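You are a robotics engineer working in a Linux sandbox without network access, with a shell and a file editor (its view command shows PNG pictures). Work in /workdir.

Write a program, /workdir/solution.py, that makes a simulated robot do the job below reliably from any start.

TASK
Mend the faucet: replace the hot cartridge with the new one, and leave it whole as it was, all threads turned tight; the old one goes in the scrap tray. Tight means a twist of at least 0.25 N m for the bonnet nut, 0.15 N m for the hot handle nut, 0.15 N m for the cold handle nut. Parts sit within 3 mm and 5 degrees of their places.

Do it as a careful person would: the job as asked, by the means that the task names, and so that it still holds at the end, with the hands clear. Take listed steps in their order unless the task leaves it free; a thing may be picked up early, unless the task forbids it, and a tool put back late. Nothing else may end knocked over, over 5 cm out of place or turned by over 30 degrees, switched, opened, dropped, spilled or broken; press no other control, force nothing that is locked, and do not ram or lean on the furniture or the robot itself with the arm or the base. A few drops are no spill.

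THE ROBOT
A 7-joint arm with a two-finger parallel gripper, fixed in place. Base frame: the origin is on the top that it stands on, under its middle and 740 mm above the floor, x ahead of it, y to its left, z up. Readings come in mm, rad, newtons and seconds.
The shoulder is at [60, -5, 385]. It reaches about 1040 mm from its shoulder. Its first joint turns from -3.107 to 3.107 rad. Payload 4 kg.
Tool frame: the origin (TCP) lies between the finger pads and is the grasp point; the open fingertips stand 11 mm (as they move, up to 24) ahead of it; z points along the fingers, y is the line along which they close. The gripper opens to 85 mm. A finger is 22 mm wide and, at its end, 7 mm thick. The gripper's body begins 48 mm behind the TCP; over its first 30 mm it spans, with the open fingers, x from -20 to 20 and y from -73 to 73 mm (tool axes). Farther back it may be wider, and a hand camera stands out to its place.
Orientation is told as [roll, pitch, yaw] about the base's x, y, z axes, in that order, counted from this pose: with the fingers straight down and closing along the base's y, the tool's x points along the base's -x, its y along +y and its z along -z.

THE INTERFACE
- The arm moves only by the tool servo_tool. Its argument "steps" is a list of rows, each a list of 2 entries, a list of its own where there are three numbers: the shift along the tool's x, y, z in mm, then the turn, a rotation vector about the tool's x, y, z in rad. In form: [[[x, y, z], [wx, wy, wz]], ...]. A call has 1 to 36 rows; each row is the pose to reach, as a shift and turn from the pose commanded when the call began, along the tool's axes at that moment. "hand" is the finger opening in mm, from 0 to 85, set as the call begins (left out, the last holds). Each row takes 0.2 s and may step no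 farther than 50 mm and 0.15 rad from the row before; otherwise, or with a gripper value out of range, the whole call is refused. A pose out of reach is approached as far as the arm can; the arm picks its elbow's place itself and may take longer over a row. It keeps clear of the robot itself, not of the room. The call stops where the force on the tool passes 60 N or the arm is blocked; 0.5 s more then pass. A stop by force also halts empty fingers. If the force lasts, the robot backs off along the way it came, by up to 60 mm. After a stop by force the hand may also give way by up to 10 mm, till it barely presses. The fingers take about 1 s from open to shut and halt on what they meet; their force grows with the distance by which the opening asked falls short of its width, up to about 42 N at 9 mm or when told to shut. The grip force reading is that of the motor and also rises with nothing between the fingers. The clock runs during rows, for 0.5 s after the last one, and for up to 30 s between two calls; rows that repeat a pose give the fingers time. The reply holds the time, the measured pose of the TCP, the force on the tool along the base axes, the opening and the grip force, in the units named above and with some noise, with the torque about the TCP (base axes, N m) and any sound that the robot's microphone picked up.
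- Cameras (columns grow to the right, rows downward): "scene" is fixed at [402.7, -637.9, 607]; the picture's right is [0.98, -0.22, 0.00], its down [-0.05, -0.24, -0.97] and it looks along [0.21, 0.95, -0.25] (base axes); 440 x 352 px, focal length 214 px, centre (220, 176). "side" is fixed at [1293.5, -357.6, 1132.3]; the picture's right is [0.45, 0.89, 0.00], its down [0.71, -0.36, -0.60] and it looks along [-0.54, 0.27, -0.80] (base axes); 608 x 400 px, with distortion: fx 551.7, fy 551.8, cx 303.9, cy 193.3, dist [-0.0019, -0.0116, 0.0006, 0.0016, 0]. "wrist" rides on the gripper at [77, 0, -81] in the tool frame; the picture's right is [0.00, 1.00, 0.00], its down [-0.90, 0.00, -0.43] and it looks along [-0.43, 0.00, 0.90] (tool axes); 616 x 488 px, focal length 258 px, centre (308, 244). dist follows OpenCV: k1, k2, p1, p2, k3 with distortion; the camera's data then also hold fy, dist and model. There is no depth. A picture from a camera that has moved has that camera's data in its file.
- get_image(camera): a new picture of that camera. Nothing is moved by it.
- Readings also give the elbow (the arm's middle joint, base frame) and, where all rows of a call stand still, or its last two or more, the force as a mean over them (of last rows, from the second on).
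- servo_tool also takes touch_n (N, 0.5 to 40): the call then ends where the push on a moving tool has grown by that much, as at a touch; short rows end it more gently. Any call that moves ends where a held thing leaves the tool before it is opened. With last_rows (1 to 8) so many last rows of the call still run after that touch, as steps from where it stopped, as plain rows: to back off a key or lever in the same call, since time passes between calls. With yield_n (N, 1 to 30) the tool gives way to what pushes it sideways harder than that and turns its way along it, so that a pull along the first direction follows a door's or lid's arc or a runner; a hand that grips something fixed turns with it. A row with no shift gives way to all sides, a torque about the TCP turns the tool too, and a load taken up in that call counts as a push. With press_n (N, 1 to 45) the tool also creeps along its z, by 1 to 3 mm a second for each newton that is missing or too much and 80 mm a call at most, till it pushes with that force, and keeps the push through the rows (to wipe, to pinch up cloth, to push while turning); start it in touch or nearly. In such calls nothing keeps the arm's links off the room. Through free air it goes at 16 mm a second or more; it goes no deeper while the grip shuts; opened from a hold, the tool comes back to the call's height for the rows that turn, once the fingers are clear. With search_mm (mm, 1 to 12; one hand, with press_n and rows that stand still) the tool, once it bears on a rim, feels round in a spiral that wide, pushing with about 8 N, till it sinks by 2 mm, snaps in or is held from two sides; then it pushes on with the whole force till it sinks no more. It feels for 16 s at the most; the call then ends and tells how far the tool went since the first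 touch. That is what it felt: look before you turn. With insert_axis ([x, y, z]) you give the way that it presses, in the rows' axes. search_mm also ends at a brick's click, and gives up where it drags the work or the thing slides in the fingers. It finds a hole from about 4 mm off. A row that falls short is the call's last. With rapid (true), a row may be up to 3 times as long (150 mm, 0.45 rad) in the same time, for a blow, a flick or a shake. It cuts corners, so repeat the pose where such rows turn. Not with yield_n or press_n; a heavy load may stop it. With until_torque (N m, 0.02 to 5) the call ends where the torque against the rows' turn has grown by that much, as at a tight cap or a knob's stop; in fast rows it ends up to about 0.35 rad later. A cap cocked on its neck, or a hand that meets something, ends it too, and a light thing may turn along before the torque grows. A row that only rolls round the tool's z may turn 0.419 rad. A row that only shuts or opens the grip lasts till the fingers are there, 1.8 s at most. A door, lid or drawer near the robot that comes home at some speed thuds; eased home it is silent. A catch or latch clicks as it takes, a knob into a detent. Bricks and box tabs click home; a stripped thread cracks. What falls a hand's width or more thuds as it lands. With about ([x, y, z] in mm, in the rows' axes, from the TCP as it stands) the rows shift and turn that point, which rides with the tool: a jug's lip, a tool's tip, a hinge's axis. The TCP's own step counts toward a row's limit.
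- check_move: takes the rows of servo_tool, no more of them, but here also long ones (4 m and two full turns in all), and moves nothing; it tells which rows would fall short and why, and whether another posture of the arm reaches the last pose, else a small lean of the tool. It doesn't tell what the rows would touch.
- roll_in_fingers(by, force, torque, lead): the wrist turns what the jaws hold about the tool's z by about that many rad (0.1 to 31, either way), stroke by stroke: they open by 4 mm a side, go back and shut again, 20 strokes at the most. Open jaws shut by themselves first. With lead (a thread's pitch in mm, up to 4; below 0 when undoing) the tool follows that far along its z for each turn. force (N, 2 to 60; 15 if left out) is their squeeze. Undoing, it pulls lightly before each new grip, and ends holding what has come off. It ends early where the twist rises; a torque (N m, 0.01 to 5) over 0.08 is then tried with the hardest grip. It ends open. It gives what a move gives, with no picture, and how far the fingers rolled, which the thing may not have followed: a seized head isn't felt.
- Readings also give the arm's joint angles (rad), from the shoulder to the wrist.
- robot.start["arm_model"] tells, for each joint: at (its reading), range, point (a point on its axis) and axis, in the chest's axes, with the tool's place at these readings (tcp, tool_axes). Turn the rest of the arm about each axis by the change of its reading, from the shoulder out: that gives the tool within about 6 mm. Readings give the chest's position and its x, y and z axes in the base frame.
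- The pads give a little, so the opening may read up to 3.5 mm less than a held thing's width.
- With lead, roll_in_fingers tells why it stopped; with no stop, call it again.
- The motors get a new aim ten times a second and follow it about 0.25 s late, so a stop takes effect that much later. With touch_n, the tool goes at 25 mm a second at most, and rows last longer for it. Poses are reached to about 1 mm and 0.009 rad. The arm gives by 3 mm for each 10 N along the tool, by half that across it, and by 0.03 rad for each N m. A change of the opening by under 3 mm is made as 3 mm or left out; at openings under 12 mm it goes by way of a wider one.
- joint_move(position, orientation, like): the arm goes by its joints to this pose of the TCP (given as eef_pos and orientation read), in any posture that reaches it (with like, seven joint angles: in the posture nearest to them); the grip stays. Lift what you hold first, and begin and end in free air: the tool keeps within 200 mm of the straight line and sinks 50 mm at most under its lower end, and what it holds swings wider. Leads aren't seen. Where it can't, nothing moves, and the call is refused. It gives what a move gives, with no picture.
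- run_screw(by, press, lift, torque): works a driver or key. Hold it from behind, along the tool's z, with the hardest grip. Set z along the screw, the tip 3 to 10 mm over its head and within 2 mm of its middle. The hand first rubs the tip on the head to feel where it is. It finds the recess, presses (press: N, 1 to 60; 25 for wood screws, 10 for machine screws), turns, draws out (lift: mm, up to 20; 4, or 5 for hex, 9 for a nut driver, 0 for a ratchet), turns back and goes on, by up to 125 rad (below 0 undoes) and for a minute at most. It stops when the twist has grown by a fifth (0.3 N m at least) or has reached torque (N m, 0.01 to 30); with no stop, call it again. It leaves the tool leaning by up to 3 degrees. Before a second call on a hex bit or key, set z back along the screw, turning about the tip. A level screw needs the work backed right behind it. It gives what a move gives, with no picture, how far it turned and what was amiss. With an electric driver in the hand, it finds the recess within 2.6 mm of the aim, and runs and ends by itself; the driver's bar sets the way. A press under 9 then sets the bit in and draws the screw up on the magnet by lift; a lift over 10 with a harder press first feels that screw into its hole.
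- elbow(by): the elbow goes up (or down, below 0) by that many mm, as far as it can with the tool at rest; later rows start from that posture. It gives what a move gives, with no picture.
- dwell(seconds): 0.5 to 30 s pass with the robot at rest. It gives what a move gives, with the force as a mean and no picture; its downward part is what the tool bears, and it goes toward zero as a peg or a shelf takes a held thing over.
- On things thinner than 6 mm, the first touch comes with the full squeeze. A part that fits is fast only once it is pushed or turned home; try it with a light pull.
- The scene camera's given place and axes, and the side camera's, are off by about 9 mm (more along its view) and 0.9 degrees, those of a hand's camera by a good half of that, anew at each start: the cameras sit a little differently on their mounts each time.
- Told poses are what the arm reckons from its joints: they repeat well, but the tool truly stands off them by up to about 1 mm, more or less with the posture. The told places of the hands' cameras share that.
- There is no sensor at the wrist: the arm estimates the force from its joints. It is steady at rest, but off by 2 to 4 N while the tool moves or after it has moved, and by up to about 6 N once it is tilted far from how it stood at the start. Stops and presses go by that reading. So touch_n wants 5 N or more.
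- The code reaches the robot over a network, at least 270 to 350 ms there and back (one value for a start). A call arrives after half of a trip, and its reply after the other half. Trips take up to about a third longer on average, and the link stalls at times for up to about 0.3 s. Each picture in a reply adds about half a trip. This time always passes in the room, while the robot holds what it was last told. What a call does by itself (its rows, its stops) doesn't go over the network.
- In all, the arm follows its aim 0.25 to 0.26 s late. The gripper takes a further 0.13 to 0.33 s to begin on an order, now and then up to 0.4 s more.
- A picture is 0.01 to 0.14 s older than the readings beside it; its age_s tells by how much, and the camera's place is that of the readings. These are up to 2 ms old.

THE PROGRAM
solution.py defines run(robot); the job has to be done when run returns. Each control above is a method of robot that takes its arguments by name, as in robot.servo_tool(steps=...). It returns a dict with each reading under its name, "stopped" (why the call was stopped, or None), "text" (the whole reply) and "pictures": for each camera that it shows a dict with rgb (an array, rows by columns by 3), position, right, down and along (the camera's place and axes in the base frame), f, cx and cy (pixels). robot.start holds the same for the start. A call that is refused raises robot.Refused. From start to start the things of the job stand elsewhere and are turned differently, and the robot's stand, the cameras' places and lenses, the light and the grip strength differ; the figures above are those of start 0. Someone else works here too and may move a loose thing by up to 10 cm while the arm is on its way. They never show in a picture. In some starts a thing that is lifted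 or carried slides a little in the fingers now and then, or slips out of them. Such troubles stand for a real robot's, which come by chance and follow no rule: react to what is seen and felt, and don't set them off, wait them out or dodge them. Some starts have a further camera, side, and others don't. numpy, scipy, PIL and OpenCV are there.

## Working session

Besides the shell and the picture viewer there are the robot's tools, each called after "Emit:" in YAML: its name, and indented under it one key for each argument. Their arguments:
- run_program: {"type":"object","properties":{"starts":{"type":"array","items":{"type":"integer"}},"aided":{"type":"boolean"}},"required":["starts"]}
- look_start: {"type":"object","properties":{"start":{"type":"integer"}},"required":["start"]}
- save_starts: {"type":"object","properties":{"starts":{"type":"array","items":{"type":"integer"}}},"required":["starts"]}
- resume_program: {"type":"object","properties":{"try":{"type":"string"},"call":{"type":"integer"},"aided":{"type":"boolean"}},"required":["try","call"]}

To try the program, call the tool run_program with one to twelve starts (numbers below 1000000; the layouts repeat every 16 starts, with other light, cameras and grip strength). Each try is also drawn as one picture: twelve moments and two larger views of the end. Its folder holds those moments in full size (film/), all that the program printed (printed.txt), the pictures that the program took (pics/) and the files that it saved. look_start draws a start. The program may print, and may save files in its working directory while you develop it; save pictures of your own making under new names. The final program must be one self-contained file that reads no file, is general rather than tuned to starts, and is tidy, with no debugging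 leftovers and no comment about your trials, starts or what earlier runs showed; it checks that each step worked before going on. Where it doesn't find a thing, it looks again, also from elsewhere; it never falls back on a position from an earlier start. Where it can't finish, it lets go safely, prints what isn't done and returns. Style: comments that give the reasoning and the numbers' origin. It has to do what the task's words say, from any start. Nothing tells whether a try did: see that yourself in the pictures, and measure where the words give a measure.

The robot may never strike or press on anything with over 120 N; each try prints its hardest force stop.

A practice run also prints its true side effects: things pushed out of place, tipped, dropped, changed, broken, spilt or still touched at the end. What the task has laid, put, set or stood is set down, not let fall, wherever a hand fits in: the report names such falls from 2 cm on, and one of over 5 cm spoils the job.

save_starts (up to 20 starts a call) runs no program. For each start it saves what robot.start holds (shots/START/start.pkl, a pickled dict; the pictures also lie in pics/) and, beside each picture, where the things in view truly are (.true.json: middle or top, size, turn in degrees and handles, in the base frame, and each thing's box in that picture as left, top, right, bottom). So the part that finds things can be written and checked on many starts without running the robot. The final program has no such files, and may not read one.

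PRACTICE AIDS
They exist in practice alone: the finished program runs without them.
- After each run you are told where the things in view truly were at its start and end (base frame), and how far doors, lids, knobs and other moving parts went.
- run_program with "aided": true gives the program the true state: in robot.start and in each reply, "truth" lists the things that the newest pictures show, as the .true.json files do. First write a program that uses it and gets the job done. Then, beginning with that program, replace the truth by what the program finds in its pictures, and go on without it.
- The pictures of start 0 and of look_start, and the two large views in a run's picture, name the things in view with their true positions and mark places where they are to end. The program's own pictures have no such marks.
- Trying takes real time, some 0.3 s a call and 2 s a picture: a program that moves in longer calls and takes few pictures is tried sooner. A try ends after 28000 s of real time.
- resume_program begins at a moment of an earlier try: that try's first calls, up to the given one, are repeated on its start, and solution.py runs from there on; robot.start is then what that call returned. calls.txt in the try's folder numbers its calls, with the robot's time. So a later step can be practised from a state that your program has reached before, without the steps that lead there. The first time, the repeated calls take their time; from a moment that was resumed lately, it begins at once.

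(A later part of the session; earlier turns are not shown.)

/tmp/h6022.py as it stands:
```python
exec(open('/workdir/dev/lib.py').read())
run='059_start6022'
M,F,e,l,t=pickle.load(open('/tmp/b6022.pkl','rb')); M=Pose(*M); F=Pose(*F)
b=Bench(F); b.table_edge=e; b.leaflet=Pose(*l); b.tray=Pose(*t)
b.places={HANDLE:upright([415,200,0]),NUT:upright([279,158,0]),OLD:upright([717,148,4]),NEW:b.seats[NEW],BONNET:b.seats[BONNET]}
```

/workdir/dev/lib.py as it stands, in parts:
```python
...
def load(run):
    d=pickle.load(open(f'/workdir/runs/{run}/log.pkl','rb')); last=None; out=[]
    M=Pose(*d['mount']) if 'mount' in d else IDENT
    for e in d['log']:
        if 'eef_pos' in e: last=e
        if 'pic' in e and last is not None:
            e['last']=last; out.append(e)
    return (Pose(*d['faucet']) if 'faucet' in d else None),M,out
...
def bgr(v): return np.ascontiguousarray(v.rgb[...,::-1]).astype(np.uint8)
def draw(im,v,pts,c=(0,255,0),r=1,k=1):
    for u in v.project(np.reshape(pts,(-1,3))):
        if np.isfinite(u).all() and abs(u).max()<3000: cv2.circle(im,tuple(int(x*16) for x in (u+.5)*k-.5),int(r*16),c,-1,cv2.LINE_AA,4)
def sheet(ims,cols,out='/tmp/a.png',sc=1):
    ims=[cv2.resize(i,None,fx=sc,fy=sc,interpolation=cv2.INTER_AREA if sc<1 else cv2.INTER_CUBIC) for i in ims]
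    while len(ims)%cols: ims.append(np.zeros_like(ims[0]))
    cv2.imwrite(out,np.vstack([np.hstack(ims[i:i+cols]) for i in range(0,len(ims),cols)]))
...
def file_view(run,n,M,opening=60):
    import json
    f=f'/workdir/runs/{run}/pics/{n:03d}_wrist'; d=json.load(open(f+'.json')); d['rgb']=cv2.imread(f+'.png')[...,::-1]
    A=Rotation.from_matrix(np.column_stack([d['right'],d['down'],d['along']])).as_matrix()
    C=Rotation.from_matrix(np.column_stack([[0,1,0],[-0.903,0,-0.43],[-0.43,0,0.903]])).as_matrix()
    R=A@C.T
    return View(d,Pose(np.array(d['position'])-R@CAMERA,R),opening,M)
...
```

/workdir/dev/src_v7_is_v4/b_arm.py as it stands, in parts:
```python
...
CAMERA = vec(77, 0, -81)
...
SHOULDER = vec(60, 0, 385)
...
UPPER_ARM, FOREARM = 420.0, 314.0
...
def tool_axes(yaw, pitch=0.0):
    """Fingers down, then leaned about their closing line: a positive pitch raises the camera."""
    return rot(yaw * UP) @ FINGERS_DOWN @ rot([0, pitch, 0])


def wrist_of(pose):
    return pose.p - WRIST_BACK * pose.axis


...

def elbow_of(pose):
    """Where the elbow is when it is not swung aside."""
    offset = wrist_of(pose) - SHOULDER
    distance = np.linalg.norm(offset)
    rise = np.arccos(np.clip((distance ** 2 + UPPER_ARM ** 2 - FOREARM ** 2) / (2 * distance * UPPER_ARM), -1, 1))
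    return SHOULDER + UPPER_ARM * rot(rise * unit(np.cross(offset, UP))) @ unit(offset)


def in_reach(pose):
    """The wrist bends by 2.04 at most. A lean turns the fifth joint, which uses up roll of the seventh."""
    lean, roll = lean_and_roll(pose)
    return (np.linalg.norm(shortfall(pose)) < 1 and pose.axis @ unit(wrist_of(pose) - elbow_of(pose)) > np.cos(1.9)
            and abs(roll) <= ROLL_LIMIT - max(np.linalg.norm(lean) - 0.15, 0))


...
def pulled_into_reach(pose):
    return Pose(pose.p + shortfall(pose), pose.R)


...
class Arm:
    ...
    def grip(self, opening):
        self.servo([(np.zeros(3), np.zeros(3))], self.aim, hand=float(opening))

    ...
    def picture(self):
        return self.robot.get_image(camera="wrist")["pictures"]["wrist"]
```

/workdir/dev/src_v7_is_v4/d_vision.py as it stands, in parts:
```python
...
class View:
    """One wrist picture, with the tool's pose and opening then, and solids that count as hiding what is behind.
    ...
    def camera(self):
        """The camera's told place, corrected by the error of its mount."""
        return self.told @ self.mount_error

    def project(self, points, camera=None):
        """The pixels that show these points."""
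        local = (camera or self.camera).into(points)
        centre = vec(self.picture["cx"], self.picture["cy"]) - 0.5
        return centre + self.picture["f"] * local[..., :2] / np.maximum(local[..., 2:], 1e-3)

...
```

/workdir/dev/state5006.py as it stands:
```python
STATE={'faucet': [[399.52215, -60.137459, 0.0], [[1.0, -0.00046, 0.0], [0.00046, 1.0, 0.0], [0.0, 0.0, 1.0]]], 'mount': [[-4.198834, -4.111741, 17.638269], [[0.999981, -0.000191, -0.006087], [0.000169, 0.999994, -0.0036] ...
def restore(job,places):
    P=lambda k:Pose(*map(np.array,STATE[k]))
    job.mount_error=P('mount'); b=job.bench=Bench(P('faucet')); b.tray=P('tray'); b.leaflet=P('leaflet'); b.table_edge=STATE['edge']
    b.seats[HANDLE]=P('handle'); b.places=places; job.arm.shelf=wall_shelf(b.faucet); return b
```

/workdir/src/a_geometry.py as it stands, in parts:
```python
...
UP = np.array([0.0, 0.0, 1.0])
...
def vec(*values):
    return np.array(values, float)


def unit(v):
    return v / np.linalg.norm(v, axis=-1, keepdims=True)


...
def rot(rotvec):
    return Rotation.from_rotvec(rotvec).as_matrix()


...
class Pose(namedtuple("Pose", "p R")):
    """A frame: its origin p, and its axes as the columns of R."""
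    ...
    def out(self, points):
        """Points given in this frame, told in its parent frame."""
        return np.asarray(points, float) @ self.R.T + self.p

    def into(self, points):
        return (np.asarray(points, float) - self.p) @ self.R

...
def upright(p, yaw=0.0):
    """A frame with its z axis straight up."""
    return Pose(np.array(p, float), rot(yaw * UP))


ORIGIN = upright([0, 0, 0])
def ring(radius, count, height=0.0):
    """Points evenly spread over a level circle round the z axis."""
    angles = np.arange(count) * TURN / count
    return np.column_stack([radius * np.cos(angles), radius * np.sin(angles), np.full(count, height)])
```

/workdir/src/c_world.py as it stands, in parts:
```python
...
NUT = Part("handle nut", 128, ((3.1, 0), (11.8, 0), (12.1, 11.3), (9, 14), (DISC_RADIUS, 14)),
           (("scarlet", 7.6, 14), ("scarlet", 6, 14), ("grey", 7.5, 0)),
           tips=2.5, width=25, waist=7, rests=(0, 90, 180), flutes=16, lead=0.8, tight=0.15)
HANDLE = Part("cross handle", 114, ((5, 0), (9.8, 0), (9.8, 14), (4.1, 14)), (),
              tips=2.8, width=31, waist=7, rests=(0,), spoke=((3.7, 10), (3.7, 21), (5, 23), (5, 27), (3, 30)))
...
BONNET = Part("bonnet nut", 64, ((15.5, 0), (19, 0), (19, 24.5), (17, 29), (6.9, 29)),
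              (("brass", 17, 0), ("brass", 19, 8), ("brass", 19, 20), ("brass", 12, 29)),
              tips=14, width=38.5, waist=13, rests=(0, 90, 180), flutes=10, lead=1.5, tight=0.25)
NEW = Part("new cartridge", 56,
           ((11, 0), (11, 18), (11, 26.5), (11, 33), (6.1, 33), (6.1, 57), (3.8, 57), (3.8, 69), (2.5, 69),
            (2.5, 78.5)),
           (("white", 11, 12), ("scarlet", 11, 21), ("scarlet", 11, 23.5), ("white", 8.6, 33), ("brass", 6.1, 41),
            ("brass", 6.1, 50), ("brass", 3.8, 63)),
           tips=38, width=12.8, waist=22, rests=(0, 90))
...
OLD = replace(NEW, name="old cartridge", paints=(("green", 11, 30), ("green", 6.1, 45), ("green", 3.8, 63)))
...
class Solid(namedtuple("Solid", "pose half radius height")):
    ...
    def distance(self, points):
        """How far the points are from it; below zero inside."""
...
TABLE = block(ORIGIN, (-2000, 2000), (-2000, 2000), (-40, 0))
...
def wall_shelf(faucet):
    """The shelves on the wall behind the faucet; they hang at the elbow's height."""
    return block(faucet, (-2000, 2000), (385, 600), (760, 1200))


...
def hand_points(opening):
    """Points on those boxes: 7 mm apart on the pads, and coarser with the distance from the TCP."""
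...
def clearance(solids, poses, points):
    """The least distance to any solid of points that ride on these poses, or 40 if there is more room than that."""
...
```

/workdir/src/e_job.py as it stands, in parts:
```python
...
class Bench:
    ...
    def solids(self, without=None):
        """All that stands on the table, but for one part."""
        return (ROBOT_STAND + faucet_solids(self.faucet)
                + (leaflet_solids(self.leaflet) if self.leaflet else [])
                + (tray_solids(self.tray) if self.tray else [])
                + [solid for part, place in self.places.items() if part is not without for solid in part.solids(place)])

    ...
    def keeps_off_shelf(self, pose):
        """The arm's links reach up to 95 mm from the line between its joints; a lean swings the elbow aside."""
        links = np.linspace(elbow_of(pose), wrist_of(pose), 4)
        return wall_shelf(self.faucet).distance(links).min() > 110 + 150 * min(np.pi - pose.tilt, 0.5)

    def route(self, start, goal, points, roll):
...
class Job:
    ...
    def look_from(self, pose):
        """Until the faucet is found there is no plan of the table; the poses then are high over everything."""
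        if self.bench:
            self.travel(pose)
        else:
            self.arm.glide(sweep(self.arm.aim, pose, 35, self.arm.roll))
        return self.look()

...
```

View /tmp/a.png

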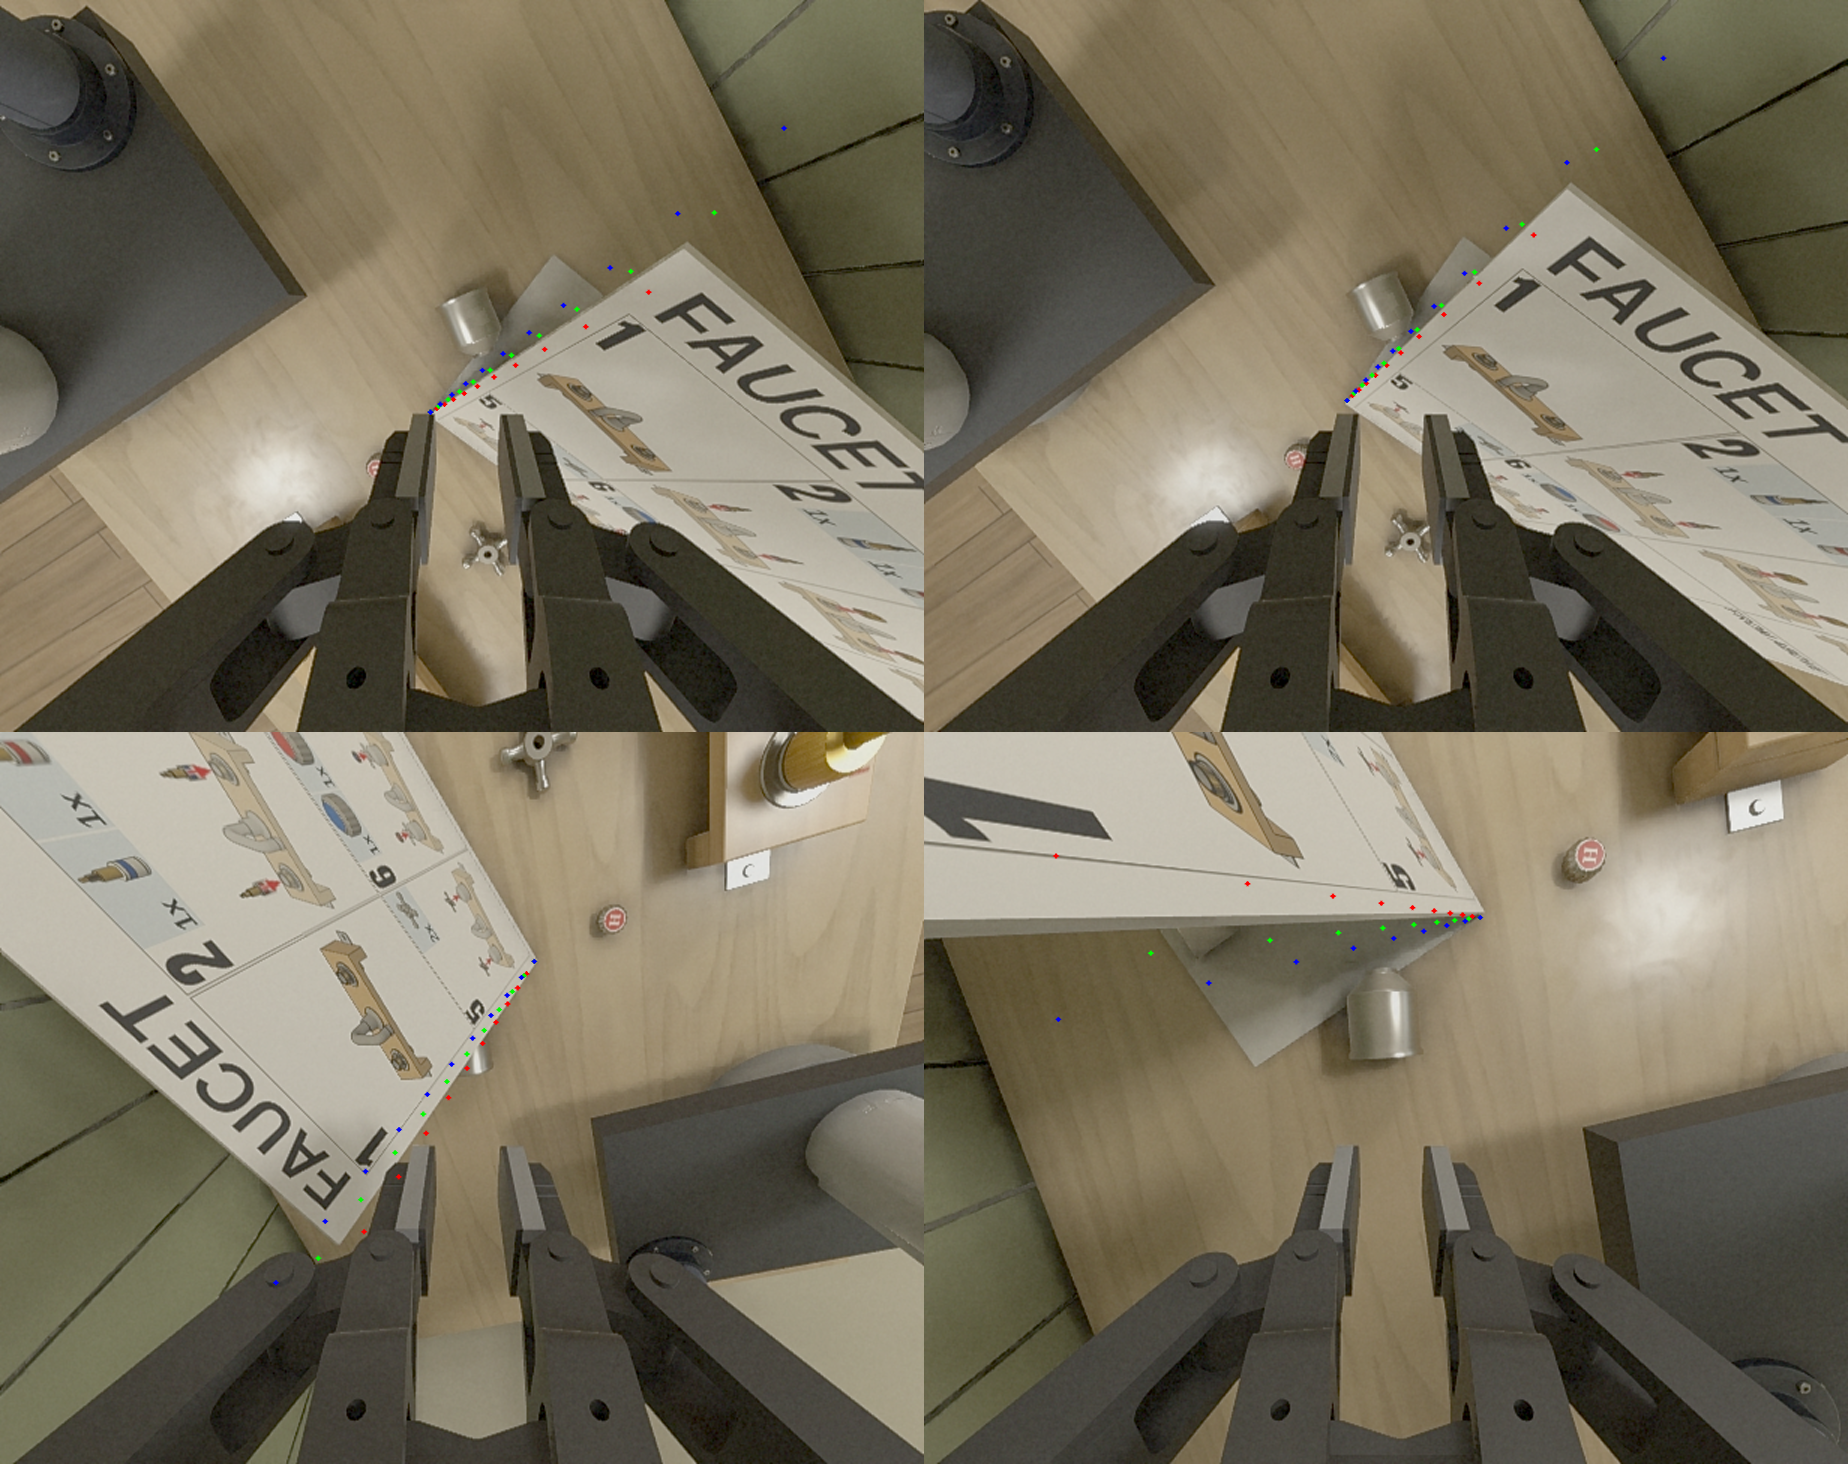

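```bash
cd /workdir && cp -r src dev/src_v8_is_v5 && tail -8 runs/059_start6022/calls.txt && python3 - <<'EOF'
import pickle,numpy as np
M,F,e,l,t=pickle.load(open('/tmp/b6022.pkl','rb'))
L=lambda P:[np.round(P[0],6).tolist(),np.round(P[1],6).tolist()]
S=dict(faucet=L(F),mount=L(M),tray=L(t),leaflet=L(l),edge=float(e),handle=L((F[0]+[0,0,114],F[1])))
s=open('/workdir/dev/state5006.py').read().split('\n',1)[1]
open('/workdir/dev/state6022.py','w').write('STATE='+repr(S)+'\n'+s)
EOF
cat dev/state6022.py - > dev/t14.py <<'EOF'
class Resumed(Dev):
    def __init__(self,robot):
        super().__init__(robot)
        b=restore(self,{HANDLE:upright([415,200,0]),NUT:upright([279,158,0]),OLD:upright([717,148,4])})
        b.places[NEW]=b.seats[NEW]; b.places[BONNET]=b.seats[BONNET]
    def first(self):
        L=self.bench.leaflet; self.arm.grip(85)
        for y,pitch,z in ((130,0.45,150),(170,0.6,110),(90,0.6,150)):
            pose=pulled_into_reach(Pose(L.out([-330,y,z]),tool_axes(L.yaw+np.pi,pitch)))
            print(r1(pose.p),in_reach(pose),clearance(self.bench.solids()+[TABLE],[pose],hand_points(85)))
            try:
                self.look_from(pose); print(self.arm.reply['elbow'],r1(elbow_of(pose)),self.arm.shelf.distance(self.arm.reply['elbow']))
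            except Mishap as m: print(m)
        self.arm.robot.get_image(camera='scene')
    def steps(self): return [('x',self.first)]
Job=Resumed; VERBOSE=True
EOF
python3 - <<'EOF'
import re
p='/workdir/src/b_arm.py'; s=open(p).read()
s=s.replace('''def elbow_of(pose):
    """Where the elbow is when it is not swung aside."""''','''def elbow_of(pose, aside=0.0):
    """Where the elbow is when it has swung aside from its highest place by this angle."""''')
s=s.replace('''    return SHOULDER + UPPER_ARM * rot(rise * unit(np.cross(offset, UP))) @ unit(offset)''','''    return SHOULDER + UPPER_ARM * rot(aside * unit(offset)) @ rot(rise * unit(np.cross(offset, UP))) @ unit(offset)''')
open(p,'w').write(s)
p='/workdir/src/e_job.py'; s=open(p).read()
s=s.replace('''        links = np.linspace(elbow_of(pose), wrist_of(pose), 4)
        return wall_shelf(self.faucet).distance(links).min() > 110 + 150 * min(np.pi - pose.tilt, 0.5)
''','''        elbows = [elbow_of(pose, share * min(np.pi - pose.tilt, 0.5)) for share in (-0.6, 0, 0.6)]
        return wall_shelf(self.faucet).distance(np.linspace(elbows, wrist_of(pose), 4)).min() > 110
''')
open(p,'w').write(s)
EOF
cat > /tmp/t4.py <<'EOF'
exec(open('/tmp/h6022.py').read())
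L=b.leaflet
for y,pitch,z in ((130,0.45,150),(170,0.6,110),(90,0.6,150)):
    pose=pulled_into_reach(Pose(L.out([-330,y,z]),tool_axes(L.yaw+np.pi,pitch)))
    print(pose.p,in_reach(pose),clearance(b.solids()+[TABLE],[pose],hand_points(85)),b.keeps_off_shelf(pose),wrist_of(pose),elbow_of(pose),wall_shelf(F).distance(elbow_of(pose)),L.into(pose.out(CAMERA)))
EOF
python3 /tmp/t4.py; python3 - <<'EOF'
import cv2,glob,numpy as np
ims=[cv2.resize(cv2.imread(f'/workdir/shots/{k}/pics/000_scene.png'),(480,360)) for k in range(16)]
for k,i in enumerate(ims): cv2.putText(i,str(k),(5,20),0,0.7,(0,0,255),2)
cv2.imwrite('/tmp/a.png',np.vstack([np.hstack(ims[i:i+4]) for i in range(0,16,4)]))
EOF
```

```text
386 936.2 s servo_tool
387 936.5 s get_image
388 941.3 s servo_tool
389 941.6 s get_image
390 946.4 s servo_tool
391 946.7 s get_image
392 953.9 s servo_tool
393 956.1 s servo_tool
[104.81987431 311.34870421 150.        ] True 40.0 True [-21.81432429 265.66700532 428.68837818] [ -6.75492696 216.76621657 738.49142434] 208.8233335433605 [-295.89778138  130.          256.42856142]
[ 91.24653396 348.97534945 110.        ] True 40.0 True [-73.14131176 289.67449587 365.44137281] [-65.3106745  272.63744051 678.88103186] 172.08908233096923 [-312.185198    170.          220.32965526]
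[115.77084367 279.02696871 150.50573187] True 36.560882172810786 True [-48.61700205 219.72611513 405.94710469] [-52.35763929 227.29321488 719.83362341] 201.18104972205222 [-312.85183994   95.88000727  260.83538713]
```

View /tmp/a.png

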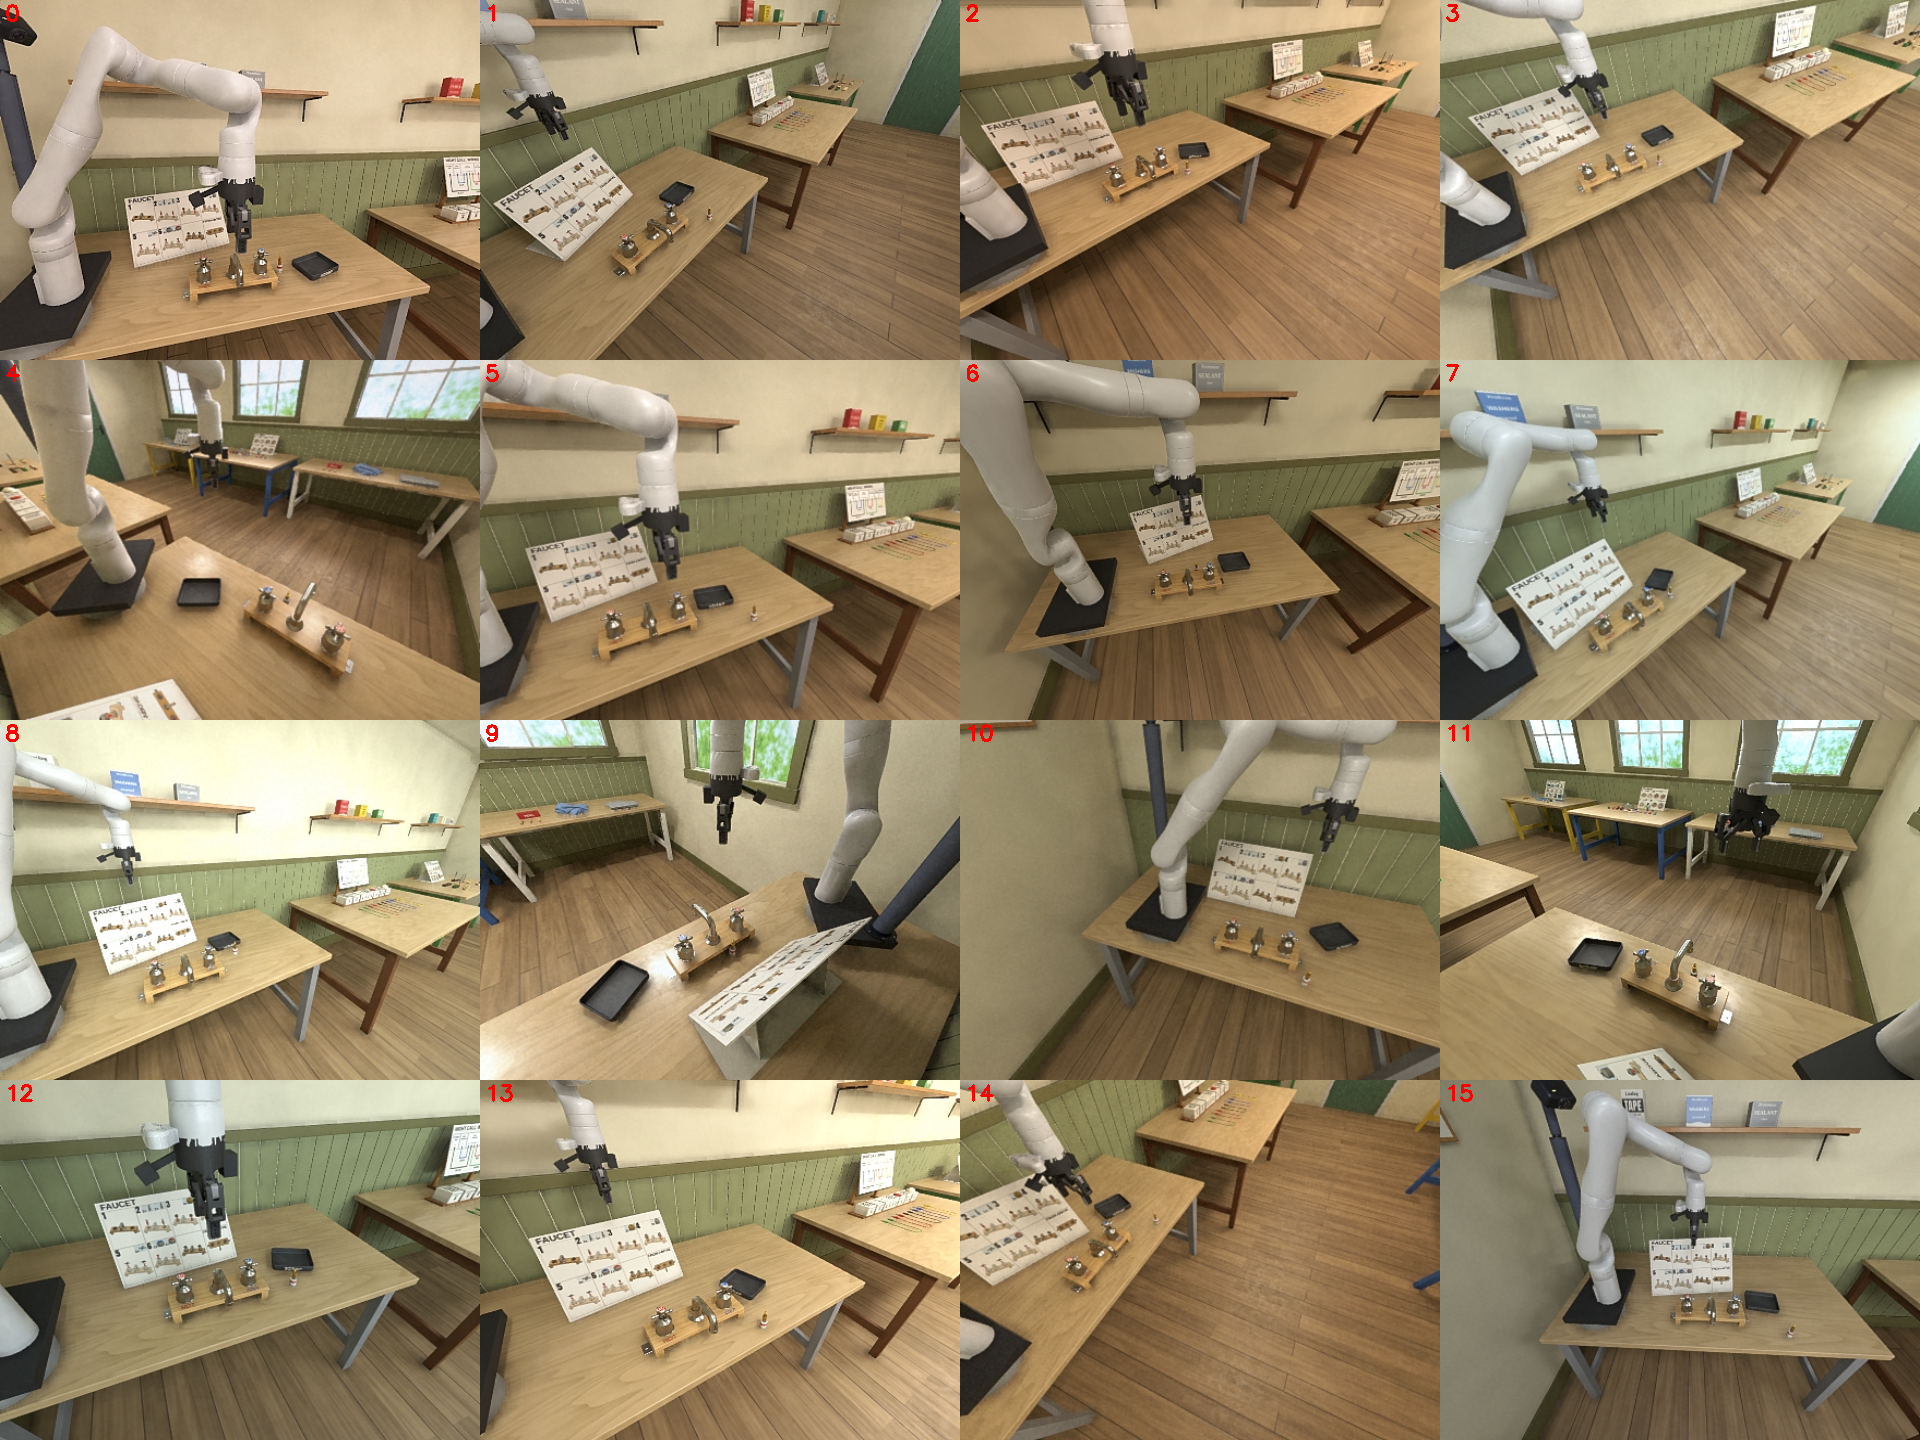

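```bash
cd /workdir && cat > /tmp/t3.py <<'EOF'
exec(open('/tmp/h6022.py').read())
import json
def back(v,px,z):
    d=v.camera.R@vec((px[0]-v.picture['cx'])/v.picture['f'],(px[1]-v.picture['cy'])/v.picture['f'],1); return v.camera.p+d*(z-v.camera.p[2])/d[2]
v=file_view(run,432,M,20)
for px in ((184,150),(170,132),(205,136)): print('strut',b.leaflet.into(back(v,px,2)).round())
print('base corner',b.leaflet.into(back(v,(221,222),0)).round())
v=file_view(run,436,M,20)
for px in ((90,65),(47,113),(60,20),(10,95)): print('flange',back(v,px,105).round())
ims=[]
for n in (436,443):
    v=file_view(run,n,M,20); im=bgr(v); im=(255*(im/255.)**0.5).astype(np.uint8); k=1.5
    im=cv2.resize(im,None,fx=k,fy=k,interpolation=cv2.INTER_CUBIC)
    draw(im,v,vec(-45,157,0)+ring(55,24,104),(0,255,0),1.5,k); draw(im,v,vec(-45,157,0)+ring(28,24,160),(0,0,255),1.5,k)
    ims.append(im)
f='/workdir/shots/9/pics/000_scene'; d=json.load(open(f+'.json')); d['rgb']=cv2.imread(f+'.png')[...,::-1]
v=View(d,ORIGIN,85,ORIGIN); L=upright([277,392,0],np.radians(45))@upright([0,-96,0]); k=4
im=cv2.resize((255*(bgr(v)/255.)**0.55).astype(np.uint8),None,fx=k,fy=k,interpolation=cv2.INTER_CUBIC)
draw(im,v,L.out([[x,y,0] for x in (-210,-105,105,210) for y in range(0,191,38)]),(0,255,0),2,k)
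draw(im,v,L.out([[x,150,z] for x in (-105,105) for z in range(0,251,50)]),(0,0,255),2,k)
u=v.project(L.out([0,100,100]))*k; x0=int(np.clip(u[0]-462,0,im.shape[1]-924)); y0=int(np.clip(u[1]-366,0,im.shape[0]-732)); ims.append(im[y0:y0+732,x0:x0+924])
v=file_view(run,432,M,20); im=(255*(bgr(v)/255.)**0.45).astype(np.uint8)[100:244,130:312]; ims.append(cv2.resize(im,(924,732),interpolation=cv2.INTER_CUBIC))
sheet(ims,2,'/tmp/a.png')
EOF
python3 /tmp/t3.py
```

```text
strut [-126.  178.    2.]
strut [-104.  179.    2.]
strut [-127.  151.    2.]
base corner [-208.  190.    0.]
flange [-29. 208. 105.]
flange [-19. 145. 105.]
flange [-74. 209. 105.]
flange [-50. 126. 105.]
```

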